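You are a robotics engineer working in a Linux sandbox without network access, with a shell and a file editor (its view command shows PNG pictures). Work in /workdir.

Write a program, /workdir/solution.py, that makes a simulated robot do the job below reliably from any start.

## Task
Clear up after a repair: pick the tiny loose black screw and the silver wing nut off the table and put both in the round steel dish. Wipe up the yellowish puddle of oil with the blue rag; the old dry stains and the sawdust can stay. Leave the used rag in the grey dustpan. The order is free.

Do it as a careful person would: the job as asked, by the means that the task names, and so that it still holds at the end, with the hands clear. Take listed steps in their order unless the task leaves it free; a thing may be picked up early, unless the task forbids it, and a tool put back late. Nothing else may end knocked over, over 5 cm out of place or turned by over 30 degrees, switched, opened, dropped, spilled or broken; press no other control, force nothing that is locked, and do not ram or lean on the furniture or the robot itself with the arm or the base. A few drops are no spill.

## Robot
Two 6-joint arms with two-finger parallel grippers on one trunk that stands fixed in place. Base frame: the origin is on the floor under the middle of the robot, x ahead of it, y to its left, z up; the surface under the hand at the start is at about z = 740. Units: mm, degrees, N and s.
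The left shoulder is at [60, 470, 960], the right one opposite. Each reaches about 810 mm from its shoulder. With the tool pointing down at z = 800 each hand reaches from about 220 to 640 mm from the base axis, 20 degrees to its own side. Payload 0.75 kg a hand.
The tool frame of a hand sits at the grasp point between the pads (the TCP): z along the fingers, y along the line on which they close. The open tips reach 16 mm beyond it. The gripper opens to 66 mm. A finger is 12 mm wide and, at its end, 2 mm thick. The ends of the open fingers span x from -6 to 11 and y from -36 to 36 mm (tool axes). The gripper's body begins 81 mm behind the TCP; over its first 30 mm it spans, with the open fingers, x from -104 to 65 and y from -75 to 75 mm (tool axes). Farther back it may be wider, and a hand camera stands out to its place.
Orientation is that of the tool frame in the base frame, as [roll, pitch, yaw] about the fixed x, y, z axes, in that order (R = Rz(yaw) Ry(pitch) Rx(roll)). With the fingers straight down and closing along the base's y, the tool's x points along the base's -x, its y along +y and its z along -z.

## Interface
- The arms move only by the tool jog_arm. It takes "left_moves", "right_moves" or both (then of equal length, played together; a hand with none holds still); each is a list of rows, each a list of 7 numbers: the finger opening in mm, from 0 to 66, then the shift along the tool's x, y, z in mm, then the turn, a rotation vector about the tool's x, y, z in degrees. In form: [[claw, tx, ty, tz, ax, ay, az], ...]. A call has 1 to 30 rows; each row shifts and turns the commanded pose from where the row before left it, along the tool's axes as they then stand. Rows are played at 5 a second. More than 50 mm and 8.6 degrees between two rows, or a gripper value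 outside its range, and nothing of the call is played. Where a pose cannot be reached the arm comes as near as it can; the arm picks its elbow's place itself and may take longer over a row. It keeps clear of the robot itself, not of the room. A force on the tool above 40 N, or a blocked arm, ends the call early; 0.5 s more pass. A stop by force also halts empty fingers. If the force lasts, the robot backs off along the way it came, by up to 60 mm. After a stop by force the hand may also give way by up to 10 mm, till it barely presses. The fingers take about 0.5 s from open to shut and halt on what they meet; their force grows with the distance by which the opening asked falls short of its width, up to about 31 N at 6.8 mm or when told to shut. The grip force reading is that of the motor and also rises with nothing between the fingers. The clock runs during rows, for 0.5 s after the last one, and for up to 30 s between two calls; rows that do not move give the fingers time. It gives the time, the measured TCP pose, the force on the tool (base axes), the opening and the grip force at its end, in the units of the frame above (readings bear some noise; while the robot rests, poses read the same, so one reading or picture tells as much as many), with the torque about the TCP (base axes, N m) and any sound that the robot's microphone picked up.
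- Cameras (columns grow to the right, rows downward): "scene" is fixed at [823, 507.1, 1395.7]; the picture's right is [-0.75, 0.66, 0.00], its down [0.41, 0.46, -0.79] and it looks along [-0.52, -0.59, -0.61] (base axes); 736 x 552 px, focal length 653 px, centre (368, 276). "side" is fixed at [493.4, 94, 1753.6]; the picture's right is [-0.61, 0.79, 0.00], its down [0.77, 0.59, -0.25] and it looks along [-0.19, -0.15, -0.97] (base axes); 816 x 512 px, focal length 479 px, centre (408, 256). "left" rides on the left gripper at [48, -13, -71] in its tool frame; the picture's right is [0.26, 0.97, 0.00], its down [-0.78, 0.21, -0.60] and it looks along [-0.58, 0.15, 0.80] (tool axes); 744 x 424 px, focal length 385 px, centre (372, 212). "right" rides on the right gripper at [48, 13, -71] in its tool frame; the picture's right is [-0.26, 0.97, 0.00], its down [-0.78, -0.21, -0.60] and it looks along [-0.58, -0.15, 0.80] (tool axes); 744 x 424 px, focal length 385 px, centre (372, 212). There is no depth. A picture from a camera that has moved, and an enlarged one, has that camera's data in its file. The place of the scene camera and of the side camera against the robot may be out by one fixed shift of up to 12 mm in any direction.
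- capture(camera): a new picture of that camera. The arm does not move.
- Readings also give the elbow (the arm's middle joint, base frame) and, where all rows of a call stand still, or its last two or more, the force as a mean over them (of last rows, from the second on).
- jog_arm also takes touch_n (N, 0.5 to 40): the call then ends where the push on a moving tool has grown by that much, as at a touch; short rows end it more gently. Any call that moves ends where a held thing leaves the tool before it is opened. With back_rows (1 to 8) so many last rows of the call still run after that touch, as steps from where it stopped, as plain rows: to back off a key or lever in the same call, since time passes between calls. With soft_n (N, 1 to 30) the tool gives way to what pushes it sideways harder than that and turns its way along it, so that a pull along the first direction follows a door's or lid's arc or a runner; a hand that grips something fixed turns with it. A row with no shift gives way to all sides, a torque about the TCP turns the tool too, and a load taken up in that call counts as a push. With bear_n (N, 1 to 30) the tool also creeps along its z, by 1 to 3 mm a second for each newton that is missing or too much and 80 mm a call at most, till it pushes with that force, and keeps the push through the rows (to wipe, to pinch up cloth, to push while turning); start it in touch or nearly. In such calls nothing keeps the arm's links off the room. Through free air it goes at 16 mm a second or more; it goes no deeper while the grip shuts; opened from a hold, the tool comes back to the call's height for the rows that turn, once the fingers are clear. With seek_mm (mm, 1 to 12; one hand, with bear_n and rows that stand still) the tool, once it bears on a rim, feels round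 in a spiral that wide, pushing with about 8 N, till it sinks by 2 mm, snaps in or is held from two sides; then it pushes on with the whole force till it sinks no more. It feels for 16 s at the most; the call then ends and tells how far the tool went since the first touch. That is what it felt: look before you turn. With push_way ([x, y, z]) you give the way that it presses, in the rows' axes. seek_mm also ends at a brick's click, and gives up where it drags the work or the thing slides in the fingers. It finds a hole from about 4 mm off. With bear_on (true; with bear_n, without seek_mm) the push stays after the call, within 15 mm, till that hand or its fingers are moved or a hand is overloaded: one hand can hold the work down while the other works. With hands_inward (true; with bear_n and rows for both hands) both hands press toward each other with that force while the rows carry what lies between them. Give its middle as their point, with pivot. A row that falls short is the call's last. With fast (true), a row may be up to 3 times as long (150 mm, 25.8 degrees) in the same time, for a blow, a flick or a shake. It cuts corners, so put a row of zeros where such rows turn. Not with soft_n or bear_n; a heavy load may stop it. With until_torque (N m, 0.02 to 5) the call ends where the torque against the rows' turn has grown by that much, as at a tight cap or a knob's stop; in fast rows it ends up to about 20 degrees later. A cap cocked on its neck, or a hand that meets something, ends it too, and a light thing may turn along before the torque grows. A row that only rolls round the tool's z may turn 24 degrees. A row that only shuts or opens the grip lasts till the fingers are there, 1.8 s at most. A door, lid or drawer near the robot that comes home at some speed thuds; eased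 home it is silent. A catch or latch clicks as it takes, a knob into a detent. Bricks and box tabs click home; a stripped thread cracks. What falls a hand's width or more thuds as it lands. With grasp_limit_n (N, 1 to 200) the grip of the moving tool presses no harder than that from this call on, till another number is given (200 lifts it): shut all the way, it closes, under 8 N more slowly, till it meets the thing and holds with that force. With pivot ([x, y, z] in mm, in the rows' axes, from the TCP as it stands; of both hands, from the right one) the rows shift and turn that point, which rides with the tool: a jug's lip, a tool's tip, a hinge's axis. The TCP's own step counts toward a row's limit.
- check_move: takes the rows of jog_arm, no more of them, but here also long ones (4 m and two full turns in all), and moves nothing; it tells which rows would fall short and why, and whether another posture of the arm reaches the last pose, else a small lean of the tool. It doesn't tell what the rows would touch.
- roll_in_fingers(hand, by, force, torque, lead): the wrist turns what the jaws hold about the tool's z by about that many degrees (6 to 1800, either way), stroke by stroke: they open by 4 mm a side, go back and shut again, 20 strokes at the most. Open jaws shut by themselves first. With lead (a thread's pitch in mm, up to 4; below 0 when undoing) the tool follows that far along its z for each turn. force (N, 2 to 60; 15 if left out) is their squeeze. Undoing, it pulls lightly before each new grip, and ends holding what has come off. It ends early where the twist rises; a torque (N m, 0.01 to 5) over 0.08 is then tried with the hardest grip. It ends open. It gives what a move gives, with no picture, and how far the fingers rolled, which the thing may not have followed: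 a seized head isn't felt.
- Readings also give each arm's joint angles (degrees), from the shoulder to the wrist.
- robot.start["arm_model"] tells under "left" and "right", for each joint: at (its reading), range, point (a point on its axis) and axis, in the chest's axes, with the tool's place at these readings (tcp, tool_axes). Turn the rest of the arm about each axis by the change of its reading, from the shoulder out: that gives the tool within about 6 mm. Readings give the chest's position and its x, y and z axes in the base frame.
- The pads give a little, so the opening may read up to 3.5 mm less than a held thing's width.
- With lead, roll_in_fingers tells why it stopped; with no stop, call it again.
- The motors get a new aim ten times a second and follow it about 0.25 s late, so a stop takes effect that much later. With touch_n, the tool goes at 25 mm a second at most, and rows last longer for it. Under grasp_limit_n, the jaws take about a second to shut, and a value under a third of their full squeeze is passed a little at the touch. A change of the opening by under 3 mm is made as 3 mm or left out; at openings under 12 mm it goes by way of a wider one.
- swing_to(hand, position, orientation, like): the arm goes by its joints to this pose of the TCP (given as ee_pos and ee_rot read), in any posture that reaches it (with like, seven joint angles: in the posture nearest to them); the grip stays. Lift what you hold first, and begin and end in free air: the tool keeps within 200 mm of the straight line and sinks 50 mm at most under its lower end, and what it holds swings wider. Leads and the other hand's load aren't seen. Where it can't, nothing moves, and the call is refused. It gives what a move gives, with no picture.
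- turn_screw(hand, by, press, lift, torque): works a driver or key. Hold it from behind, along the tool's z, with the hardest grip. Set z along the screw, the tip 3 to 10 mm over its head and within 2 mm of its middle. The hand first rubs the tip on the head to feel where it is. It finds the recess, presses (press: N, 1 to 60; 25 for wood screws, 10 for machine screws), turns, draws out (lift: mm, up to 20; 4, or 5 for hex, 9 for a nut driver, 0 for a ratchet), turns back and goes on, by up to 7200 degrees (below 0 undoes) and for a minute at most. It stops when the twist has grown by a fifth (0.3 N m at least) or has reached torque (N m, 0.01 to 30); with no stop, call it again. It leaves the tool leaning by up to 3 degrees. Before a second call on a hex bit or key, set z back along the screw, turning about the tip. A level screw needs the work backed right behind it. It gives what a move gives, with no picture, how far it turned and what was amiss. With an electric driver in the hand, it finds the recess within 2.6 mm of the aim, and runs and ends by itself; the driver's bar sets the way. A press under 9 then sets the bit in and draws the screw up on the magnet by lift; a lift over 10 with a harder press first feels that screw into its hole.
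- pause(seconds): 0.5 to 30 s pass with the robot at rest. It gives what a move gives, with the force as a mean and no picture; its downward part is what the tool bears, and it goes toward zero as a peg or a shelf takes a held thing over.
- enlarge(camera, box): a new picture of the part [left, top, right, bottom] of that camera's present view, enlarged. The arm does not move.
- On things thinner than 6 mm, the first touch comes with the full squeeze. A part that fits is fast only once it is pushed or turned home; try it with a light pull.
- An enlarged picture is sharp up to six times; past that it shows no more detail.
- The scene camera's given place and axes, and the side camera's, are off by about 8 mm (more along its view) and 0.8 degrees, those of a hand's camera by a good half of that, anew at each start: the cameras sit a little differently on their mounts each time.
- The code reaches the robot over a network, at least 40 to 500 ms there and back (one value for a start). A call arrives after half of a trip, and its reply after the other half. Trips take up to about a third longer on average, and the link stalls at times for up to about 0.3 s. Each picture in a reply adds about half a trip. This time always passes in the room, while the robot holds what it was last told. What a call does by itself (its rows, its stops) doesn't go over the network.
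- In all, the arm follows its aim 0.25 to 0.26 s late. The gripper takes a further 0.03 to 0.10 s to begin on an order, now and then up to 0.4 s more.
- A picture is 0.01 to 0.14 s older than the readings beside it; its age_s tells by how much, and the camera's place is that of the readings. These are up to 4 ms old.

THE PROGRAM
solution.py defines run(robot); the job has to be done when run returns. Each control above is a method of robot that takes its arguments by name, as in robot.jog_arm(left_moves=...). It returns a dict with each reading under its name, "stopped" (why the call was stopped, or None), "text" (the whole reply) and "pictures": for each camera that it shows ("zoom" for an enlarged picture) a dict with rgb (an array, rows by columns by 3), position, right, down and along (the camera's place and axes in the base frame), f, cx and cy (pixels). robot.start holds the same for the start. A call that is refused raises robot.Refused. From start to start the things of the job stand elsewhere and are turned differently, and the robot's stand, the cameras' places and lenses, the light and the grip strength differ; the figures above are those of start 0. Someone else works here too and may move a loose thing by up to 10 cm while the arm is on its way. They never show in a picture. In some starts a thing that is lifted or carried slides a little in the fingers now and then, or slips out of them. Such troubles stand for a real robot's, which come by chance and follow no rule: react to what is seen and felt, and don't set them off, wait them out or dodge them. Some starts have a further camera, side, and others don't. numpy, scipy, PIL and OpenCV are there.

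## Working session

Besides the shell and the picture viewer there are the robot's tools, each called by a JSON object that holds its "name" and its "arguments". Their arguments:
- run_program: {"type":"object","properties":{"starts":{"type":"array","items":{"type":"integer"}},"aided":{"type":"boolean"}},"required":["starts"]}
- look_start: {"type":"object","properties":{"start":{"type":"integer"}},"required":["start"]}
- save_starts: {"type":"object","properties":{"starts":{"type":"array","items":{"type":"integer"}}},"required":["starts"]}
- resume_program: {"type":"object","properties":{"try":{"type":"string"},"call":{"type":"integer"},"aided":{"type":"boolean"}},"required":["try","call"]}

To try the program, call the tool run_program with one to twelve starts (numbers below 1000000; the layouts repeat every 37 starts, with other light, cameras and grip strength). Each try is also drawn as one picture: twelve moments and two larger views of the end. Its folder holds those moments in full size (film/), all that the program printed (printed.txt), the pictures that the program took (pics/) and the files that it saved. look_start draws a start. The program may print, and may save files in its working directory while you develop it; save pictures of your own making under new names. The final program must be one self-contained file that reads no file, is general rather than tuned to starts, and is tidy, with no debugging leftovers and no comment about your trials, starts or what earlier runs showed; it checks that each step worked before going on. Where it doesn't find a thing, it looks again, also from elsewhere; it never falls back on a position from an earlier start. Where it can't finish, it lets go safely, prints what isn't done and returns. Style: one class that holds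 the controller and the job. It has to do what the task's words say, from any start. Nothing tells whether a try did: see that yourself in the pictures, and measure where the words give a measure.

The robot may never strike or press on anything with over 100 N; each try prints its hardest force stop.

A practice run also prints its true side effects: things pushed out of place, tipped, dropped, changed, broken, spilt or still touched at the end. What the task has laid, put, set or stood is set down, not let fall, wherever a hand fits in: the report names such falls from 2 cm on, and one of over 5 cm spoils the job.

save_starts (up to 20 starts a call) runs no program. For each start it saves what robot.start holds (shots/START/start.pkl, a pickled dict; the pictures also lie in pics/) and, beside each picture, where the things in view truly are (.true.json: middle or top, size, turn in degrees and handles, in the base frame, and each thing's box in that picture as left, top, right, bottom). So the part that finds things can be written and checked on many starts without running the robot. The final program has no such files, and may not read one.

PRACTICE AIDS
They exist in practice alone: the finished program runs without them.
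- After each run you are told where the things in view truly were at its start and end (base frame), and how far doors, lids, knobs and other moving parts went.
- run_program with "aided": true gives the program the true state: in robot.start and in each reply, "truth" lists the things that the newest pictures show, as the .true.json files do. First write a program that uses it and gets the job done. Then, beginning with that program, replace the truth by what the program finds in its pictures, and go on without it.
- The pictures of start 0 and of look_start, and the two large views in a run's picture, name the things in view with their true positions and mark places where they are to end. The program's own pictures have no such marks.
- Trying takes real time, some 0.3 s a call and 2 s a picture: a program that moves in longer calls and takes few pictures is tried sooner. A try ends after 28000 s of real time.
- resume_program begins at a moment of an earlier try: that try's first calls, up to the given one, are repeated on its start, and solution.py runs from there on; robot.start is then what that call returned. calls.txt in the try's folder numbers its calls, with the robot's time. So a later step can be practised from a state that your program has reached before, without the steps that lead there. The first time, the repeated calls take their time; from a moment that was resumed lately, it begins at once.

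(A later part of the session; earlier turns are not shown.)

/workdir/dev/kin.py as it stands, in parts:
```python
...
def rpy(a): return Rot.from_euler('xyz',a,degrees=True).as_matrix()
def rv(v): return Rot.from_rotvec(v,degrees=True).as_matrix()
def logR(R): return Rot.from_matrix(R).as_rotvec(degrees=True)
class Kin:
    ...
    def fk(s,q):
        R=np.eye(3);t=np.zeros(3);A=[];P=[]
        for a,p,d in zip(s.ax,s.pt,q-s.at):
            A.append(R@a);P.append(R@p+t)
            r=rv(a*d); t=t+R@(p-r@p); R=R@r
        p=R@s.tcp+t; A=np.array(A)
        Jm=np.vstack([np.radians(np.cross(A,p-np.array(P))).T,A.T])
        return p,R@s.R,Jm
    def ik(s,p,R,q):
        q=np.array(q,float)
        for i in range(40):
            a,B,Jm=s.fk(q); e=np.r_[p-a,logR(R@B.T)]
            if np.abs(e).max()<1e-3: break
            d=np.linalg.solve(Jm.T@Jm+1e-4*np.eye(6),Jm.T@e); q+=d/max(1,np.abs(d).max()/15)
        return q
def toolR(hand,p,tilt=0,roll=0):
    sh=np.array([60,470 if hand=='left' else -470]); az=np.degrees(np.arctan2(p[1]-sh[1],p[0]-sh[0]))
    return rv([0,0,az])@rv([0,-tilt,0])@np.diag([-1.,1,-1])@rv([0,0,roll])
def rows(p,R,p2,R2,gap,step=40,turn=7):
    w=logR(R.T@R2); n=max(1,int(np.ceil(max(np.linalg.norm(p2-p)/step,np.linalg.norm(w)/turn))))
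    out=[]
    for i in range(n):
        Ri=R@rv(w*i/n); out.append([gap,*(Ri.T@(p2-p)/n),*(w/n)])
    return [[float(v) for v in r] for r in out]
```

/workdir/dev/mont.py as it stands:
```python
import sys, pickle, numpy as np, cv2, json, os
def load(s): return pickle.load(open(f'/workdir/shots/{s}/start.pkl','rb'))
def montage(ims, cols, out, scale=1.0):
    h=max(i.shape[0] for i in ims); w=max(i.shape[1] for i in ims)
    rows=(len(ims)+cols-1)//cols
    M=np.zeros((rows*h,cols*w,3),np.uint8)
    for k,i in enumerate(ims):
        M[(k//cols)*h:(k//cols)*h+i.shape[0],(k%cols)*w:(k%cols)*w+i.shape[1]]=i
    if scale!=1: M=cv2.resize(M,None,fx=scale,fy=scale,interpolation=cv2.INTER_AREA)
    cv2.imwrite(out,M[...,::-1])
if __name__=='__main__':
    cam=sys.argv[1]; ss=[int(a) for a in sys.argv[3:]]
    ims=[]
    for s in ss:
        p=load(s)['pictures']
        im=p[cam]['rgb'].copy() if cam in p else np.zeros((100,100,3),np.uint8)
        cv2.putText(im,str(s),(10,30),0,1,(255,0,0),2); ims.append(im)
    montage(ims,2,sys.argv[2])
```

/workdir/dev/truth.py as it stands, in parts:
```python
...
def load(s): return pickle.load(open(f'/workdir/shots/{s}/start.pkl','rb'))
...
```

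{"name": "run_program", "arguments": {"starts": [2,3,10]}}

```text
start 2: the program ran to its end; ended at 145 s after 105 calls; force stops 0; side effects: none; picture: runs/005_start2/film.png
truly, at the start (base frame, mm): hex socket screw middle [282.0, -156.0, 748.0], turned -123.0 degrees; steel parts dish middle [507.0, 18.0, 761.0], turned 18.0 degrees; wing nut middle [371.0, -86.0, 750.0], turned 90.0 degrees; shop rag middle [597.0, 237.0, 751.0], its own corners [[625.0, 264.0, 741.0], [697.0, 204.0, 741.0], [606.0, 129.0, 765.0], [479.0, 280.0, 741.0]], 54% lying open; dustpan top [330.0, 340.0, 745.0], turned 90.0 degrees; lid middle [550.0, 470.0, 899.0], turned -90.0 degrees; paint tin middle [550.0, 470.0, 818.0], turned -90.0 degrees; dustpan middle [330.0, 302.0, 772.0], turned 90.0 degrees; degreaser bottle middle [730.0, 500.0, 875.0], turned 160.0 degrees; wire brush middle [822.0, 331.0, 754.0], turned -94.0 degrees
truly, at the end (base frame, mm): hex socket screw middle [282.0, -156.0, 748.0], turned -123.0 degrees; steel parts dish middle [507.0, 18.0, 761.0], turned 18.0 degrees; wing nut middle [371.0, -86.0, 750.0], turned 90.0 degrees; shop rag middle [597.0, 237.0, 751.0], its own corners [[625.0, 264.0, 741.0], [697.0, 204.0, 741.0], [606.0, 129.0, 765.0], [479.0, 280.0, 741.0]], 54% lying open; dustpan top [330.0, 340.0, 745.0], turned 90.0 degrees; nine-volt battery middle [660.0, -100.0, 764.0], turned -111.0 degrees; nine-volt battery middle [650.0, -150.0, 764.0], turned -76.0 degrees; lid middle [550.0, 470.0, 899.0], turned -90.0 degrees; old nail middle [759.0, -116.0, 774.0], turned -95.0 degrees; multimeter dial middle [636.0, -290.0, 779.0], turned to -60.0 degrees (shut -60.0, open 60.0); old nail middle [783.0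, -63.0, 774.0], turned -95.0 degrees; multimeter middle [650.0, -290.0, 757.0], turned -90.0 degrees; paint tin middle [550.0, 470.0, 818.0], turned -90.0 degrees; pine batten middle [780.0, 0.0, 755.0], turned -95.0 degrees; cross-head screw middle [784.0, 50.0, 769.0], turned -95.0 degrees; degreaser bottle middle [730.0, 500.0, 875.0], turned 160.0 degrees
truly, parts that move: multimeter dial turns from -60 (shut) to 60 (open) degrees: -60 at the start, -60 to -60 on the way, -60 at the end

start 3: the program ran to its end; ended at 129 s after 105 calls; force stops 0; side effects: none; picture: runs/005_start3/film.png
truly, at the start (base frame, mm): hex socket screw middle [251.0, -250.0, 748.0], turned -19.0 degrees; steel parts dish middle [552.0, -73.0, 761.0], turned -104.0 degrees; wing nut middle [439.0, -81.0, 750.0], turned -86.0 degrees; shop rag middle [597.0, 137.0, 751.0], its own corners [[625.0, 164.0, 741.0], [697.0, 104.0, 741.0], [606.0, 29.0, 765.0], [479.0, 180.0, 741.0]], 54% lying open; dustpan top [320.0, 249.0, 745.0], turned -87.0 degrees; dustpan middle [318.0, 287.0, 772.0], turned -87.0 degrees; lid middle [550.0, 370.0, 899.0], turned -90.0 degrees; paint tin middle [550.0, 370.0, 818.0], turned -90.0 degrees; nine-volt battery middle [660.0, -200.0, 764.0], turned -111.0 degrees
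truly, at the end (base frame, mm): hex socket screw middle [251.0, -250.0, 748.0], turned -19.0 degrees; steel parts dish middle [552.0, -73.0, 761.0], turned -104.0 degrees; wing nut middle [439.0, -81.0, 750.0], turned -86.0 degrees; shop rag middle [597.0, 137.0, 751.0], its own corners [[625.0, 164.0, 741.0], [697.0, 104.0, 741.0], [606.0, 29.0, 765.0], [479.0, 180.0, 741.0]], 54% lying open; dustpan top [320.0, 249.0, 745.0], turned -87.0 degrees; lid middle [546.0, 375.0, 899.0], turned -91.0 degrees; nine-volt battery middle [660.0, -200.0, 764.0], turned -111.0 degrees; nine-volt battery middle [650.0, -250.0, 764.0], turned -76.0 degrees; paint tin middle [546.0, 375.0, 818.0], turned -91.0 degrees; old nail middle [759.0, -216.0, 774.0], turned -95.0 degrees; pine batten middle [780.0, -100.0, 755.0], turned -95.0 degrees; cross-head screw middle [784.0, -50.0, 769.0], turned -95.0 degrees; mending plate middle [787.0, -20.0, 771.0], turned -95.0 degrees; degreaser bottle middle [730.0, 400.0, 875.0], turned 160.0 degrees; cross-head screw middle [790.0, 10.0, 769.0], turned -95.0 degrees; multimeter dial middle [636.0, -390.0, 779.0], turned to -60.0 degrees (shut -60.0, open 60.0)
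truly, parts that move: multimeter dial turns from -60 (shut) to 60 (open) degrees: -60 at the start, -60 to -60 on the way, -60 at the end

start 10: the program ran to its end; ended at 123 s after 105 calls; force stops 0; side effects: none; picture: runs/005_start10/film.png
truly, at the start (base frame, mm): hex socket screw middle [321.0, -179.0, 748.0], turned -50.0 degrees; steel parts dish middle [530.0, 50.0, 761.0], turned -90.0 degrees; wing nut middle [424.0, 23.0, 750.0], turned -145.0 degrees; shop rag middle [597.0, 287.0, 751.0], its own corners [[625.0, 314.0, 741.0], [697.0, 254.0, 741.0], [606.0, 178.0, 765.0], [480.0, 330.0, 741.0]], 54% lying open; dustpan top [327.0, 373.0, 745.0], turned -94.0 degrees; lid middle [550.0, 520.0, 899.0], turned -90.0 degrees; dustpan middle [330.0, 411.0, 772.0], turned -94.0 degrees; paint tin middle [550.0, 520.0, 818.0], turned -90.0 degrees; nine-volt battery middle [650.0, -100.0, 764.0], turned -76.0 degrees; degreaser bottle trigger middle [765.0, 537.0, 965.0], turned to -0.0 degrees (shut 0.0, open 20.0); nine-volt battery middle [660.0, -50.0, 764.0], turned -111.0 degrees; multimeter dial middle [636.0, -240.0, 779.0], turned to -60.0 degrees (shut -60.0, open 60.0); degreaser bottle middle [730.0, 550.0, 875.0], turned 160.0 degrees; multimeter middle [650.0, -240.0, 757.0], turned -90.0 degrees
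truly, at the end (base frame, mm): hex socket screw middle [321.0, -179.0, 748.0], turned -50.0 degrees; steel parts dish middle [530.0, 50.0, 761.0], turned -90.0 degrees; wing nut middle [424.0, 23.0, 750.0], turned -145.0 degrees; shop rag middle [597.0, 287.0, 751.0], its own corners [[625.0, 314.0, 741.0], [697.0, 254.0, 741.0], [606.0, 178.0, 765.0], [480.0, 330.0, 741.0]], 54% lying open; dustpan top [327.0, 373.0, 745.0], turned -94.0 degrees; nine-volt battery middle [650.0, -100.0, 764.0], turned -76.0 degrees; nine-volt battery middle [660.0, -50.0, 764.0], turned -111.0 degrees; multimeter dial middle [636.0, -240.0, 779.0], turned to -60.0 degrees (shut -60.0, open 60.0); multimeter middle [650.0, -240.0, 757.0], turned -90.0 degrees; old nail middle [759.0, -66.0, 774.0], turned -95.0 degrees; lid middle [550.0, 520.0, 899.0], turned -90.0 degrees; old nail middle [783.0, -13.0, 774.0], turned -95.0 degrees; paint tin middle [550.0, 520.0, 818.0], turned -90.0 degrees; pine batten middle [780.0, 50.0, 755.0], turned -95.0 degrees; degreaser bottle trigger middle [765.0, 537.0, 965.0], turned to -0.0 degrees (shut 0.0, open 20.0); 10 A cartridge fuse middle [780.0, -330.0, 745.0], turned -68.0 degrees
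truly, parts that move: degreaser bottle trigger turns from 0 (shut) to 20 (open) degrees: -0 at the start, -0 to -0 on the way, -0 at the end; multimeter dial turns from -60 (shut) to 60 (open) degrees: -60 at the start, -60 to -60 on the way, -60 at the end
```

```bash
cd /workdir; cat > dev/an1.py <<'E'
import sys,pickle; sys.path.insert(0,'/workdir/dev')
from kin import *
np.set_printoptions(precision=2,suppress=True,linewidth=170)
for s in (2,3,10):
    am,log=pickle.load(open(f'/workdir/runs/005_start{s}/log.pkl','rb'))
    for h in('left','right'):
        K=Kin({'arm_model':am},h); QC=[];Q=[];E=[]
        for cmd,r in log:
            qr=np.array(r[h+'_joint angles'])[J]
            p,R,_=K.fk(qr); E.append(np.r_[p-r[h+'_ee_pos'],logR(R@rpy(r[h+'_ee_rot']).T)])
            Q.append(K.ik(np.array(r[h+'_ee_pos']),rpy(r[h+'_ee_rot']),qr)); QC.append(K.ik(*cmd[h],qr))
        Q=np.array(Q);QC=np.array(QC)
        print(s,h,'fk err',np.abs(E).max(0))
        for k in range(3):
            sl=slice(34*k,34*k+34); q=Q[sl];qc=QC[sl]; d=np.diff(q,axis=0); off=(qc-q)[1:]
            print('  site',k,' | '.join('%+.2f(%.2f) %+.2f(%.2f)'%(off[d[:,j]>.4,j].mean(),off[d[:,j]>.4,j].std(),off[d[:,j]<-.4,j].mean(),off[d[:,j]<-.4,j].std()) for j in range(6)))
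E
python3 dev/an1.py 2>/dev/null
```

```text
2 left fk err [0.63 0.72 0.78 0.09 0.14 0.11]
  site 0 +0.24(0.16) -0.24(0.12) | -0.07(0.14) -1.66(0.11) | +0.14(0.13) -0.49(0.11) | +0.20(0.17) -0.13(0.19) | +0.23(0.18) -0.40(0.23) | +0.16(0.25) -0.19(0.27)
  site 1 +0.22(0.10) -0.17(0.10) | -0.12(0.27) -2.91(0.08) | +0.28(0.49) -0.46(0.30) | +0.18(0.10) -0.17(0.12) | +0.13(0.30) -0.43(0.36) | +0.17(0.19) -0.23(0.18)
  site 2 +0.17(0.06) -0.19(0.05) | -0.34(0.28) -2.71(0.30) | -0.04(0.51) -0.72(0.47) | +0.25(0.11) -0.16(0.11) | +0.37(0.29) -0.41(0.36) | +0.32(0.10) -0.12(0.19)
2 right fk err [0.55 0.86 0.76 0.16 0.11 0.12]
  site 0 +0.08(0.15) -0.17(0.09) | +0.04(0.11) -1.60(0.09) | +0.08(0.09) -0.74(0.16) | +0.18(0.14) -0.20(0.19) | +0.31(0.19) -0.20(0.15) | +0.12(0.28) -0.26(0.25)
  site 1 +0.10(0.11) -0.17(0.14) | -0.35(0.15) -2.63(0.05) | +0.23(0.21) -0.47(0.28) | +0.23(0.13) -0.17(0.08) | +0.16(0.21) -0.33(0.24) | +0.25(0.22) -0.20(0.17)
  site 2 +0.22(0.07) -0.12(0.09) | -0.34(0.17) -2.74(0.25) | -0.07(0.41) -0.92(0.57) | +0.16(0.19) -0.15(0.16) | +0.14(0.34) -0.17(0.51) | +0.21(0.23) -0.07(0.21)
3 left fk err [0.64 0.66 0.77 0.1  0.15 0.13]
  site 0 +0.22(0.13) -0.17(0.08) | +0.09(0.05) -1.58(0.07) | +0.04(0.10) -0.67(0.11) | +0.20(0.17) -0.14(0.11) | +0.35(0.08) -0.27(0.11) | +0.12(0.13) -0.31(0.25)
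  site 1 +0.24(0.07) -0.17(0.05) | -0.25(0.11) -2.92(0.18) | +0.17(0.22) -0.65(0.28) | +0.12(0.11) -0.32(0.14) | +0.18(0.28) -0.22(0.18) | +0.28(0.10) -0.23(0.16)
  site 2 +0.27(0.05) -0.20(0.07) | -0.40(0.16) -2.63(0.07) | -0.00(0.36) -0.65(0.32) | +0.19(0.12) -0.17(0.15) | +0.17(0.26) -0.33(0.23) | +0.37(0.11) -0.14(0.13)
3 right fk err [0.58 0.8  0.67 0.12 0.14 0.14]
  site 0 +0.05(0.14) -0.19(0.14) | +0.11(0.15) -1.60(0.10) | +0.14(0.09) -0.79(0.13) | +0.18(0.20) -0.10(0.07) | +0.33(0.18) -0.25(0.15) | -0.02(0.18) -0.10(0.35)
  site 1 +0.15(0.07) -0.15(0.07) | -0.34(0.05) -2.68(0.06) | +0.15(0.12) -0.56(0.20) | +0.19(0.13) -0.07(0.12) | +0.24(0.19) -0.40(0.16) | +0.14(0.10) -0.17(0.20)
  site 2 +0.12(0.04) -0.12(0.06) | -0.34(0.10) -3.01(0.08) | -0.01(0.19) -0.79(0.23) | +0.30(0.15) -0.06(0.18) | +0.15(0.27) -0.36(0.28) | +0.25(0.17) -0.23(0.28)
10 left fk err [0.62 0.7  0.83 0.11 0.13 0.12]
  site 0 +0.19(0.10) -0.28(0.12) | +0.08(0.04) -1.65(0.06) | +0.09(0.12) -0.73(0.08) | +0.32(0.13) -0.07(0.15) | +0.31(0.09) -0.29(0.19) | +0.10(0.15) -0.30(0.25)
  site 1 +0.19(0.05) -0.16(0.04) | -0.30(0.19) -2.83(0.11) | +0.07(0.20) -0.63(0.20) | +0.15(0.13) -0.23(0.15) | +0.21(0.18) -0.34(0.22) | +0.16(0.20) -0.17(0.13)
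  site 2 +0.20(0.05) -0.14(0.03) | -0.29(0.14) -2.67(0.15) | +0.12(0.35) -0.65(0.33) | +0.27(0.10) -0.18(0.09) | +0.20(0.24) -0.45(0.24) | +0.27(0.10) -0.18(0.12)
10 right fk err [0.66 0.75 0.84 0.12 0.14 0.12]
  site 0 +0.09(0.08) -0.20(0.11) | +0.24(0.08) -1.75(0.07) | +0.12(0.08) -0.80(0.08) | +0.21(0.19) -0.08(0.17) | +0.22(0.15) -0.26(0.18) | +0.04(0.39) -0.37(0.17)
  site 1 +0.18(0.06) -0.20(0.06) | -0.20(0.08) -2.74(0.17) | +0.20(0.20) -0.70(0.17) | +0.24(0.16) -0.13(0.17) | +0.14(0.21) -0.22(0.08) | +0.21(0.17) -0.24(0.18)
  site 2 +0.14(0.08) -0.16(0.05) | -0.29(0.11) -3.21(0.07) | -0.06(0.32) -0.77(0.23) | +0.21(0.21) -0.09(0.19) | +0.17(0.22) -0.39(0.20) | +0.23(0.19) -0.17(0.30)
```

```bash
cd /workdir; cat > dev/an2.py <<'E'
import sys,pickle; sys.path.insert(0,'/workdir/dev')
from kin import *
np.set_printoptions(precision=3,suppress=True,linewidth=170)
X=[];O=[];D=[]
for s in (2,3,10):
    am,log=pickle.load(open(f'/workdir/runs/005_start{s}/log.pkl','rb'))
    for h in('left','right'):
        K=Kin({'arm_model':am},h); prev=None
        for i,(cmd,r) in enumerate(log):
            qr=np.array(r[h+'_joint angles'])[J]
            q=K.ik(np.array(r[h+'_ee_pos']),rpy(r[h+'_ee_rot']),qr); qc=K.ik(*cmd[h],qr)
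            p,R,Jm=K.fk(q); w=p-200*R[:,2]; sh=K.pt[1]
            rad=lambda v:np.dot(v[:2]-sh[:2],(w-sh)[:2])/np.linalg.norm((w-sh)[:2])
            if i%34: X.append([rad(np.array(r[h+'_elbow'])),rad(w),rad(p)]);O.append(qc-q);D.append(q-prev)
            prev=q
X=np.array(X)/1000;O=np.array(O);D=np.array(D)
for j in range(6):
  for sg in(1,-1):
    m=D[:,j]*sg>.3
    for cols in([],[1],[0,1,2]):
        A=np.c_[np.ones(m.sum()),X[m][:,cols]]; c=np.linalg.lstsq(A,O[m,j],rcond=None)[0]
        if j in(1,2) or not cols: print(j,sg,c,(A@c-O[m,j]).std().round(3))
E
python3 dev/an2.py
```

```text
0 1 [0.171] 0.113
0 -1 [-0.175] 0.101
1 1 [-0.195] 0.251
1 1 [ 0.574 -1.668] 0.171
1 1 [ 0.773  1.307 -2.688  0.044] 0.17
1 -1 [-2.159] 0.613
1 -1 [-0.107 -5.112] 0.149
1 -1 [-0.639 -2.992 -1.993 -0.715] 0.141
2 1 [0.061] 0.323
2 1 [ 0.196 -0.288] 0.322
2 1 [ 0.552  3.084 -0.148 -2.134] 0.316
2 -1 [-0.681] 0.308
2 -1 [-0.69   0.019] 0.308
2 -1 [-1.153 -2.259  3.438 -1.44 ] 0.303
3 1 [0.208] 0.16
3 -1 [-0.143] 0.161
4 1 [0.199] 0.255
4 -1 [-0.288] 0.268
5 1 [0.166] 0.226
5 -1 [-0.199] 0.231
```

```bash
cd /workdir; cat > dev/ctl.py <<'E'
import pickle
from kin import *
class Ctl:
    def __init__(s,robot):
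        s.robot=robot; s.r=robot.start
        s.K={h:Kin(robot.start,h) for h in('left','right')}
        s.cmd={h:s.pose(h) for h in s.K}; s.gap={h:66. for h in s.K}
        s.way={h:np.zeros(6) for h in s.K}
        s.shots=[]
    def pose(s,h): return np.array(s.r[h+'_ee_pos'],float),rpy(s.r[h+'_ee_rot'])
    def q(s,h): return s.K[h].ik(*s.pose(h),np.array(s.r[h+'_joint angles'])[J])
    def lead(s,h,q,way):
        p,R,_=s.K[h].fk(q); r=np.linalg.norm((p-200*R[:,2]-s.K[h].pt[1])[:2])/1000
        up=np.array([.17,.57-1.67*r,.06,.17,.2,.18]); dn=np.array([-.17,-.11-5.11*r,-.68,-.17,-.29,-.18])
        return (up+dn)/2+way*(up-dn)/2
    def swing(s,h,p,R):
        s.r=s.robot.swing_to(hand=h,position=[float(v) for v in p],orientation=[float(v) for v in Rot.from_matrix(R).as_euler('xyz',degrees=True)])
        s.cmd[h]=(np.array(p,float),R)
    def path(s,h,poses,gap=None,step=30,hold=0,**kw):
        if gap is not None: s.gap[h]=float(gap)
        K=s.K[h]; p0,R0=s.pose(h); q=s.q(h); cp,cR=s.cmd[h]; out=[];cm=[]; way=s.way[h]
        for p1,R1 in poses:
            p1=np.array(p1,float); w=logR(R0.T@R1); n=max(1,int(np.ceil(max(np.linalg.norm(p1-p0)/step,np.linalg.norm(w)/6))))
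            for i in range(1,n+1):
                qn=K.ik(p0+(p1-p0)*i/n,R0@rv(w*i/n),q)
                way=np.clip(way+(qn-q)/0.08,-1,1); q=qn
                p,R,_=K.fk(q+s.lead(h,q,way)); rr=rows(cp,cR,p,R,s.gap[h],48,8.3); out+=rr; cp,cR=p,R
            p0,R0=p1,R1
        out+=[[s.gap[h],0,0,0,0,0,0]]*hold
        s.way[h]=way
        for i in range(0,len(out),30):
            s.r=s.robot.jog_arm(**{h+'_moves':out[i:i+30]},**kw)
            if s.r['stopped']: print('STOP',s.r['stopped']); break
        s.cmd[h]=(cp,cR)
        e=s.pose(h)[0]-p0
        print('%5.1f %s -> %s err %s F %s gap %.1f/%.1f'%(s.r['clock'],h,p0.round(1),e.round(1),s.r[h+'_contact_force'],s.r[h+'_finger_gap'],s.r[h+'_gripper_force']))
    def move(s,h,p,R=None,**kw): s.path(h,[(p,s.pose(h)[1] if R is None else R)],**kw)
    def grip(s,h,gap,n=1,**kw):
        s.gap[h]=float(gap); s.r=s.robot.jog_arm(**{h+'_moves':[[float(gap),0,0,0,0,0,0]]*n},**kw)
        print('%5.1f %s grip %s -> %.1f/%.1f at %s %s'%(s.r['clock'],h,gap,s.r[h+'_finger_gap'],s.r[h+'_gripper_force'],s.r[h+'_ee_pos'],s.r['stopped']))
    def look(s,c,tag='',box=None):
        r=s.robot.capture(camera=c) if box is None else s.robot.enlarge(camera=c,box=box)
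        p=r['pictures'][c if box is None else 'zoom']; s.shots.append(dict(cam=c,tag=tag,pic=p,r={k:v for k,v in s.r.items() if k not in('pictures','truth')},truth=r.get('truth'))); return p
    def save(s): pickle.dump(s.shots,open('shots.pkl','wb'))
    def true(s,name,key='centre'):
        for r in (s.r,s.robot.start):
            for t in r.get('truth',[]):
                if t['name']==name and key in t: return np.array(t[key],float)
E
cat > solution.py <<'E'
import sys,pickle; sys.path.insert(0,'/workdir/dev')
from ctl import *
def run(robot):
    c=Ctl(robot)
    try:
        p=np.array([300,450,1060.]); c.move('left',p,toolR('left',p))
        p=np.array([300,-450,1060.]); c.move('right',p,toolR('right',p))
        c.look('scene'); c.look('side')
        scr=c.true('hex socket screw'); nut=c.true('wing nut'); dish=c.true('steel parts dish')
        h='right'
        for tag,t in(('screw',scr),('nut',nut)):
            for z in(1000,900,830,790):
                p=np.array([t[0],t[1],z]); d=np.hypot(t[0]-60,t[1]+470); tilt=np.degrees(np.arcsin(np.clip((d-520+(z-760)*.3)/200,0,.7)))
                c.move(h,p,toolR(h,p,tilt)); c.look(h,tag)
            if tag=='screw':
                for g in (40,20,0,66): c.grip(h,g,2); c.look(h,'gap')
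                for d in([2,0,0],[0,2,0],[-3,0,0],[0,0,3],[0,-3,0],[1,1,-3]):
                    p=p+d; c.move(h,p,toolR(h,p,tilt))
            c.move(h,p+[0,0,120])
        p=np.array([dish[0],dish[1],860]); d=np.hypot(p[0]-60,p[1]+470)
        if d<700: c.move(h,p,toolR(h,p,np.degrees(np.arcsin(np.clip((d-540)/200,0,.7))))); c.look(h,'dish')
        p=np.array([300,-450,1060.]); c.move('right',p,toolR('right',p))
        h='left'
        for p,t in(([250,200,1050],0),([300,100,950],0),([450,200,950],10),([470,100,900],10)):
            p=np.array(p,float); c.move(h,p,toolR(h,p,t)); c.look(h,'left')
        for g in (40,20,0,66): c.grip(h,g,2); c.look(h,'gap')
    finally: c.save()
E
```

```text
(no output)
```

{"name": "run_program", "arguments": {"starts": [2,10,12], "aided": true}}

```text
start 2: the program ran to its end; ended at 64 s after 55 calls; force stops 0; side effects: none; picture: runs/006_start2/film.png
truly, at the start (base frame, mm): hex socket screw middle [282.0, -156.0, 748.0], turned -123.0 degrees; steel parts dish middle [507.0, 18.0, 761.0], turned 18.0 degrees; wing nut middle [371.0, -86.0, 750.0], turned 90.0 degrees; shop rag middle [597.0, 237.0, 751.0], its own corners [[625.0, 264.0, 741.0], [697.0, 204.0, 741.0], [606.0, 129.0, 765.0], [479.0, 280.0, 741.0]], 54% lying open; dustpan top [330.0, 340.0, 745.0], turned 90.0 degrees; lid middle [550.0, 470.0, 899.0], turned -90.0 degrees; paint tin middle [550.0, 470.0, 818.0], turned -90.0 degrees; dustpan middle [330.0, 302.0, 772.0], turned 90.0 degrees; degreaser bottle middle [730.0, 500.0, 875.0], turned 160.0 degrees; wire brush middle [822.0, 331.0, 754.0], turned -94.0 degrees
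truly, at the end (base frame, mm): hex socket screw middle [282.0, -156.0, 748.0], turned -123.0 degrees; steel parts dish middle [507.0, 18.0, 761.0], turned 18.0 degrees; wing nut middle [371.0, -86.0, 750.0], turned 90.0 degrees; shop rag middle [597.0, 237.0, 751.0], its own corners [[625.0, 264.0, 741.0], [697.0, 204.0, 741.0], [606.0, 129.0, 765.0], [479.0, 280.0, 741.0]], 54% lying open; dustpan top [330.0, 340.0, 745.0], turned 90.0 degrees; nine-volt battery middle [660.0, -100.0, 764.0], turned -111.0 degrees; dustpan middle [330.0, 302.0, 772.0], turned 90.0 degrees; nine-volt battery middle [650.0, -150.0, 764.0], turned -76.0 degrees; mending plate middle [787.0, 80.0, 771.0], turned -95.0 degrees; cross-head screw middle [784.0, 50.0, 769.0], turned -95.0 degrees; pine batten middle [780.0, 0.0, 755.0], turned -95.0 degrees; old nail middle [783.0, -63.0, 774.0], turned -95.0 degrees; lid middle [550.0, 470.0, 899.0], turned -90.0 degrees; old nail middle [759.0, -116.0, 774.0], turned -95.0 degrees; paint tin middle [550.0, 470.0, 818.0], turned -90.0 degrees; wire brush middle [822.0, 331.0, 754.0], turned -94.0 degrees
truly, parts that move: multimeter dial turns from -60 (shut) to 60 (open) degrees: -60 at the start, -60 to -60 on the way, -60 at the end; degreaser bottle trigger turns from 0 (shut) to 20 (open) degrees: -0 at the start, -0 to -0 on the way, -0 at the end
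9, -1.8, 3.5] gap 66.0/0.1
  5.7 right -> [ 300. -450. 1060.] err [-1.4 -0.3  2.3] F [11.7, 2.5, 6.6] gap 66.0/0.0
  9.4 right -> [ 282. -156. 1000.] err [ 5.2 -0.8  5.7] F [-7.7, -12.7, -3.3] gap 66.0/0.0
 11.4 right -> [ 282. -156.  900.] err [3.6 2.5 8.5] F [2.0, 1.3, 5.5] gap 66.0/0.0
 13.2 right -> [ 282. -156.  830.] err [1.7 3.8 7.8] F [1.9, 1.5, 5.6] gap 66.0/0.0
 14.8 right -> [ 282. -156.  790.] err [ 1.5  4.4 10.6] F [0.0, -0.2, 5.8] gap 66.0/0.1
 16.5 right grip 40 -> 39.9/0.1 at [283.6, -152.7, 799.0] None
 18.4 right grip 20 -> 20.1/0.1 at [284.2, -152.9, 798.6] None
 20.1 right grip 0 -> 0.0/17.5 at [283.8, -153.0, 798.3] None
 22.5 right grip 66 -> 65.7/0.2 at [283.9, -153.3, 798.1] None
 23.8 right -> [ 284. -156.  790.] err [3.5 3.5 6.4] F [-7.8, -9.2, 4.0] gap 65.7/0.1
 24.8 right -> [ 284. -154.  790.] err [3.7 4.4 6.9] F [-6.6, -11.1, 3.0] gap 65.7/0.1
 25.8 right -> [ 281. -154.  790.] err [4.5 4.5 6.1] F [2.3, 2.8, 3.7] gap 65.7/0.0
 26.8 right -> [ 281. -154.  793.] err [2.4 2.5 1.8] F [4.5, 4.7, -0.5] gap 65.7/0.2
 27.9 right -> [ 281. -157.  793.] err [3.7 4.  6.9] F [7.4, 11.8, -6.4] gap 65.7/0.0
 28.8 right -> [ 282. -156.  790.] err [3.3 2.9 7.1] F [-1.2, -0.7, 4.5] gap 65.7/0.0
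 30.6 right -> [ 282. -156.  910.] err [1.9 1.  8.8] F [0.7, -0.9, -8.2] gap 65.7/0.1
 32.4 right -> [ 371.  -86. 1000.] err [-0.8 -1.5  6.4] F [-11.7, -12.4, -5.8] gap 65.7/0.1
 34.4 right -> [371. -86. 900.] err [ 1.7 -0.3  8.6] F [-4.5, -7.4, 2.0] gap 65.7/0.0
 36.4 right -> [371. -86. 830.] err [ 2.7  2.7 10.9] F [-11.3, -14.1, 2.2] gap 65.7/0.1
 37.9 right -> [371. -86. 790.] err [ 3.8  4.2 11. ] F [3.6, 3.3, 4.3] gap 65.7/0.1
 40.2 right -> [371. -86. 910.] err [ 0.6  2.1 10.2] F [-1.2, -0.2, -8.3] gap 65.7/0.0
 42.2 right -> [507.  18. 860.] err [1.2 2.4 9.9] F [-15.1, -16.7, 1.7] gap 65.7/0.1
 47.3 right -> [ 300. -450. 1060.] err [-1.2  0.3  0.6] F [0.5, 1.3, -8.8] gap 65.7/0.0
 49.9 left -> [ 250.  200. 1050.] err [0.4 0.1 1.9] F [-5.8, 9.7, -6.5] gap 66.0/0.1
 52.3 left -> [300. 100. 950.] err [1.2 2.  6.7] F [-7.5, 13.0, -1.6] gap 66.0/0.0
 54.7 left -> [450. 200. 950.] err [-0.4  2.7  5. ] F [-13.3, 9.1, -2.5] gap 66.0/0.1
 56.7 left -> [470. 100. 900.] err [1.9 0.  8.7] F [-15.8, 14.5, -2.7] gap 66.0/0.1
 58.4 left grip 40 -> 39.9/0.2 at [472.5, 98.9, 908.7] None
 60.1 left grip 20 -> 20.1/0.1 at [472.5, 98.8, 908.5] None
 62.0 left grip 0 -> 0.0/17.6 at [472.4, 98.7, 908.3] None
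 64.0 left grip 66 -> 66.0/0.1 at [472.5, 98.4, 908.2] None

start 10: the program ran to its end; ended at 49 s after 53 calls; force stops 0; side effects: none; picture: runs/006_start10/film.png
truly, at the start (base frame, mm): hex socket screw middle [321.0, -179.0, 748.0], turned -50.0 degrees; steel parts dish middle [530.0, 50.0, 761.0], turned -90.0 degrees; wing nut middle [424.0, 23.0, 750.0], turned -145.0 degrees; shop rag middle [597.0, 287.0, 751.0], its own corners [[625.0, 314.0, 741.0], [697.0, 254.0, 741.0], [606.0, 178.0, 765.0], [480.0, 330.0, 741.0]], 54% lying open; dustpan top [327.0, 373.0, 745.0], turned -94.0 degrees; lid middle [550.0, 520.0, 899.0], turned -90.0 degrees; dustpan middle [330.0, 411.0, 772.0], turned -94.0 degrees; paint tin middle [550.0, 520.0, 818.0], turned -90.0 degrees; nine-volt battery middle [650.0, -100.0, 764.0], turned -76.0 degrees; degreaser bottle trigger middle [765.0, 537.0, 965.0], turned to -0.0 degrees (shut 0.0, open 20.0); nine-volt battery middle [660.0, -50.0, 764.0], turned -111.0 degrees; multimeter dial middle [636.0, -240.0, 779.0], turned to -60.0 degrees (shut -60.0, open 60.0); degreaser bottle middle [730.0, 550.0, 875.0], turned 160.0 degrees; multimeter middle [650.0, -240.0, 757.0], turned -90.0 degrees
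truly, at the end (base frame, mm): hex socket screw middle [321.0, -179.0, 748.0], turned -50.0 degrees; steel parts dish middle [530.0, 50.0, 761.0], turned -90.0 degrees; wing nut middle [424.0, 23.0, 750.0], turned -145.0 degrees; shop rag middle [597.0, 287.0, 751.0], its own corners [[625.0, 314.0, 741.0], [697.0, 254.0, 741.0], [606.0, 178.0, 765.0], [480.0, 330.0, 741.0]], 54% lying open; dustpan top [327.0, 373.0, 745.0], turned -94.0 degrees; nine-volt battery middle [660.0, -50.0, 764.0], turned -111.0 degrees; nine-volt battery middle [650.0, -100.0, 764.0], turned -76.0 degrees; mending plate middle [787.0, 130.0, 771.0], turned -95.0 degrees; pine batten middle [780.0, 50.0, 755.0], turned -95.0 degrees; dustpan middle [330.0, 411.0, 772.0], turned -94.0 degrees; old nail middle [783.0, -13.0, 774.0], turned -95.0 degrees; old nail middle [759.0, -66.0, 774.0], turned -95.0 degrees; multimeter dial middle [636.0, -240.0, 779.0], turned to -60.0 degrees (shut -60.0, open 60.0); multimeter middle [650.0, -240.0, 757.0], turned -90.0 degrees; lid middle [550.0, 520.0, 899.0], turned -90.0 degrees; paint tin middle [550.0, 520.0, 818.0], turned -90.0 degrees
truly, parts that move: degreaser bottle trigger turns from 0 (shut) to 20 (open) degrees: -0 at the start, -0 to -0 on the way, -0 at the end; multimeter dial turns from -60 (shut) to 60 (open) degrees: -60 at the start, -60 to -60 on the way, -60 at the end
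  1.8 left -> [ 300.  450. 1060.] err [ 0.3 -0.4  5. ] F [10.4, -2.0, 5.0] gap 66.0/0.1
  5.2 right -> [ 300. -450. 1060.] err [-0.7 -0.1  1.7] F [13.0, 1.6, 4.4] gap 66.0/0.0
  8.1 right -> [ 321. -179. 1000.] err [-1.  -1.5  9.2] F [-10.4, -11.7, -6.3] gap 66.0/0.1
  9.6 right -> [ 321. -179.  900.] err [2.2 1.9 9.6] F [1.9, 0.2, 5.0] gap 66.0/0.1
 10.9 right -> [ 321. -179.  830.] err [2.9 3.5 9.8] F [2.3, 0.5, 6.8] gap 66.0/0.0
 12.1 right -> [ 321. -179.  790.] err [3.  4.4 8.8] F [3.7, 3.1, 5.0] gap 66.0/0.1
 13.3 right grip 40 -> 40.0/0.1 at [323.3, -175.1, 797.1] None
 14.7 right grip 20 -> 20.0/0.0 at [322.5, -175.8, 796.9] None
 15.9 right grip 0 -> 0.0/25.8 at [323.0, -175.6, 796.7] None
 17.4 right grip 66 -> 65.8/0.0 at [322.5, -175.5, 796.5] None
 18.3 right -> [ 323. -179.  790.] err [2.3 4.  7.6] F [-9.8, -10.0, 3.6] gap 65.8/0.1
 19.1 right -> [ 323. -177.  790.] err [2.6 3.4 8.2] F [-9.8, -9.9, 2.7] gap 65.8/0.2
 19.8 right -> [ 320. -177.  790.] err [3.3 3.8 7.5] F [3.4, 2.5, 6.0] gap 65.8/0.1
 20.6 right -> [ 320. -177.  793.] err [2.6 3.7 4.1] F [4.4, 2.2, 0.8] gap 65.8/0.1
 21.4 right -> [ 320. -180.  793.] err [1.9 3.4 2.8] F [2.0, 5.7, 0.4] gap 65.8/0.0
 22.1 right -> [ 321. -179.  790.] err [2.2 2.8 5.6] F [0.9, 2.1, 4.1] gap 65.8/0.1
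 23.7 right -> [ 321. -179.  910.] err [1.8 1.7 6. ] F [-0.1, 0.7, -9.3] gap 65.8/0.0
 25.9 right -> [ 424.   23. 1000.] err [ 0.  -2.3 11.6] F [-9.5, -15.5, -1.6] gap 65.8/0.0
 27.4 right -> [424.  23. 900.] err [ 0.7  2.4 14.3] F [1.9, 2.9, 5.3] gap 65.8/0.0
 28.7 right -> [424.  23. 830.] err [ 1.1  2.1 13. ] F [-11.3, -15.6, 2.3] gap 65.8/0.0
 29.8 right -> [424.  23. 790.] err [ 2.4  2.6 13.5] F [-11.8, -16.9, 3.9] gap 65.8/0.1
 31.5 right -> [424.  23. 910.] err [ 1.4  1.7 10. ] F [0.7, -1.9, -8.7] gap 65.8/0.0
 35.6 right -> [ 300. -450. 1060.] err [ 0.  -0.4  0.3] F [2.3, 1.1, -8.8] gap 65.8/0.0
 38.0 left -> [ 250.  200. 1050.] err [0.  1.9 3.6] F [-7.7, 10.7, -5.5] gap 66.0/0.0
 40.1 left -> [300. 100. 950.] err [0.4 0.9 5.2] F [-7.9, 13.2, -2.2] gap 66.0/0.0
 42.2 left -> [450. 200. 950.] err [0.8 0.2 7.3] F [-10.2, 5.0, -1.0] gap 66.0/0.0
 43.6 left -> [470. 100. 900.] err [1.8 1.  7.7] F [-16.9, 15.2, -2.7] gap 66.0/0.1
 45.0 left grip 40 -> 40.0/0.0 at [471.8, 99.4, 907.3] None
 46.2 left grip 20 -> 20.0/0.1 at [471.8, 99.2, 907.3] None
 47.5 left grip 0 -> 0.0/25.8 at [471.9, 99.0, 907.3] None
 49.0 left grip 66 -> 66.0/0.0 at [471.8, 98.9, 907.2] None

start 12: the program ran to its end; ended at 77 s after 55 calls; force stops 0; side effects: none; picture: runs/006_start12/film.png
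truly, at the start (base frame, mm): hex socket screw middle [360.0, -255.0, 748.0], turned -104.0 degrees; steel parts dish middle [493.0, -60.0, 761.0], turned -16.0 degrees; wing nut middle [369.0, -106.0, 750.0], turned 110.0 degrees; shop rag middle [597.0, 237.0, 751.0], its own corners [[625.0, 264.0, 741.0], [697.0, 204.0, 741.0], [606.0, 128.0, 765.0], [480.0, 280.0, 741.0]], 54% lying open; dustpan top [330.0, 340.0, 745.0], turned 90.0 degrees; dustpan middle [330.0, 302.0, 772.0], turned 90.0 degrees; lid middle [550.0, 470.0, 899.0], turned -90.0 degrees
truly, at the end (base frame, mm): hex socket screw middle [360.0, -255.0, 748.0], turned -104.0 degrees; steel parts dish middle [493.0, -60.0, 761.0], turned -16.0 degrees; wing nut middle [369.0, -106.0, 750.0], turned 110.0 degrees; shop rag middle [597.0, 237.0, 751.0], its own corners [[625.0, 264.0, 741.0], [697.0, 204.0, 741.0], [606.0, 128.0, 765.0], [480.0, 280.0, 741.0]], 54% lying open; dustpan top [330.0, 340.0, 745.0], turned 90.0 degrees; nine-volt battery middle [660.0, -100.0, 764.0], turned -111.0 degrees; dustpan middle [330.0, 302.0, 772.0], turned 90.0 degrees; nine-volt battery middle [650.0, -150.0, 764.0], turned -76.0 degrees; mending plate middle [787.0, 80.0, 771.0], turned -95.0 degrees; cross-head screw middle [784.0, 50.0, 769.0], turned -95.0 degrees; pine batten middle [780.0, 0.0, 755.0], turned -95.0 degrees; old nail middle [783.0, -63.0, 774.0], turned -95.0 degrees; lid middle [550.0, 470.0, 899.0], turned -90.0 degrees; old nail middle [759.0, -116.0, 774.0], turned -95.0 degrees; paint tin middle [550.0, 470.0, 818.0], turned -90.0 degrees; wire brush middle [822.0, 331.0, 754.0], turned -94.0 degrees
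truly, parts that move: multimeter dial turns from -60 (shut) to 60 (open) degrees: -60 at the start, -60 to -60 on the way, -60 at the end
2.4, -2.1, 6.4] gap 66.0/0.1
  6.5 right -> [ 300. -450. 1060.] err [0.6 0.6 2.6] F [11.4, 1.6, 3.7] gap 66.0/0.0
 10.7 right -> [ 360. -255. 1000.] err [ 0.2 -2.   5.2] F [-8.7, -7.9, -2.8] gap 66.0/0.1
 13.2 right -> [ 360. -255.  900.] err [ 1.  -0.1  7.3] F [1.8, 0.7, 5.9] gap 66.0/0.1
 15.6 right -> [ 360. -255.  830.] err [2.4 2.4 5.5] F [3.0, 1.1, 6.8] gap 66.0/0.0
 17.7 right -> [ 360. -255.  790.] err [4.3 4.5 5.2] F [2.8, 1.8, 5.8] gap 66.0/0.0
 20.1 right grip 40 -> 40.0/0.1 at [363.7, -250.9, 794.1] None
 22.4 right grip 20 -> 20.0/0.0 at [363.3, -251.1, 793.7] None
 24.6 right grip 0 -> 0.0/25.2 at [362.8, -251.1, 793.1] None
 27.0 right grip 66 -> 66.0/0.0 at [362.5, -251.4, 792.7] None
 28.9 right -> [ 362. -255.  790.] err [4.2 3.9 4.4] F [-11.4, -7.1, 2.2] gap 66.0/0.1
 30.1 right -> [ 362. -253.  790.] err [3.2 2.7 4.5] F [0.2, -1.0, 2.2] gap 66.0/0.0
 31.3 right -> [ 359. -253.  790.] err [4.  3.1 3.7] F [4.1, 2.3, 4.1] gap 66.0/0.0
 32.5 right -> [ 359. -253.  793.] err [2.6 3.7 6. ] F [9.3, 6.0, -8.3] gap 66.0/0.3
 33.6 right -> [ 359. -256.  793.] err [2.5 4.1 4.8] F [-1.9, -1.2, 3.3] gap 66.0/0.1
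 34.8 right -> [ 360. -255.  790.] err [0.4 2.1 4.2] F [-5.3, -3.7, 4.6] gap 66.0/0.0
 36.8 right -> [ 360. -255.  910.] err [2.2 0.7 5.6] F [-0.9, 1.4, -8.8] gap 66.0/0.0
 39.0 right -> [ 369. -106. 1000.] err [-0.4 -0.5  6.4] F [-9.2, -12.5, -5.8] gap 66.0/0.0
 41.4 right -> [ 369. -106.  900.] err [-0.7  2.4  9.7] F [2.4, 1.3, 4.9] gap 66.0/0.0
 43.8 right -> [ 369. -106.  830.] err [1.  2.7 9.7] F [1.7, 3.2, 4.3] gap 66.0/0.1
 45.8 right -> [ 369. -106.  790.] err [2.7 3.7 9.8] F [2.3, 3.1, 4.9] gap 66.0/0.1
 48.5 right -> [ 369. -106.  910.] err [ 1.5 -0.9 10.1] F [0.4, 0.1, -7.9] gap 66.0/0.1
 50.5 right -> [493. -60. 860.] err [1.7 1.5 9.8] F [-14.3, -12.8, 1.3] gap 66.0/0.0
 55.6 right -> [ 300. -450. 1060.] err [-2.3  1.   2.5] F [1.8, 1.2, -7.6] gap 66.0/0.1
 58.4 left -> [ 250.  200. 1050.] err [0.9 2.8 5.5] F [-6.5, 10.8, -9.2] gap 66.0/0.1
 61.3 left -> [300. 100. 950.] err [-0.6  0.8  9.2] F [-8.2, 15.2, -3.7] gap 66.0/0.1
 64.5 left -> [450. 200. 950.] err [ 1.4 -1.5  9.8] F [-15.3, 9.7, -2.9] gap 66.0/0.1
 67.1 left -> [470. 100. 900.] err [ 0.8  0.6 11.4] F [-16.9, 15.7, -2.7] gap 66.0/0.1
 69.3 left grip 40 -> 40.0/0.0 at [471.6, 99.4, 911.5] None
 71.6 left grip 20 -> 20.0/0.0 at [471.3, 99.2, 911.3] None
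 73.8 left grip 0 -> 0.0/25.8 at [471.3, 98.8, 911.4] None
 76.4 left grip 66 -> 65.8/0.0 at [470.9, 98.3, 911.3] None
```

```bash
cd /workdir; cat > dev/show.py <<'E'
import sys,pickle,cv2; sys.path.insert(0,'/workdir/dev')
from mont import montage
S=pickle.load(open(sys.argv[1]+'/shots.pkl','rb'))
if len(sys.argv)==2:
    print(' '.join('%d:%s/%s'%(i,s['cam'],s['tag']) for i,s in enumerate(S)))
else:
    cols=int(sys.argv[2]); sc=float(sys.argv[3]); ims=[]
    for i in sys.argv[4:]:
        s=S[int(i)]; im=s['pic']['rgb'].copy(); cv2.putText(im,'%s %s'%(i,s['tag']),(10,30),0,1,(255,0,0),2); ims.append(im)
    montage(ims,cols,'/workdir/view/a.png',sc)
E
python3 dev/show.py runs/006_start2; python3 dev/show.py runs/006_start2 2 1 2 4 5 6 7 8 13 14
```

```text
0:scene/ 1:side/ 2:right/screw 3:right/screw 4:right/screw 5:right/screw 6:right/gap 7:right/gap 8:right/gap 9:right/gap 10:right/nut 11:right/nut 12:right/nut 13:right/nut 14:right/dish 15:left/left 16:left/left 17:left/left 18:left/left 19:left/gap 20:left/gap 21:left/gap 22:left/gap
```

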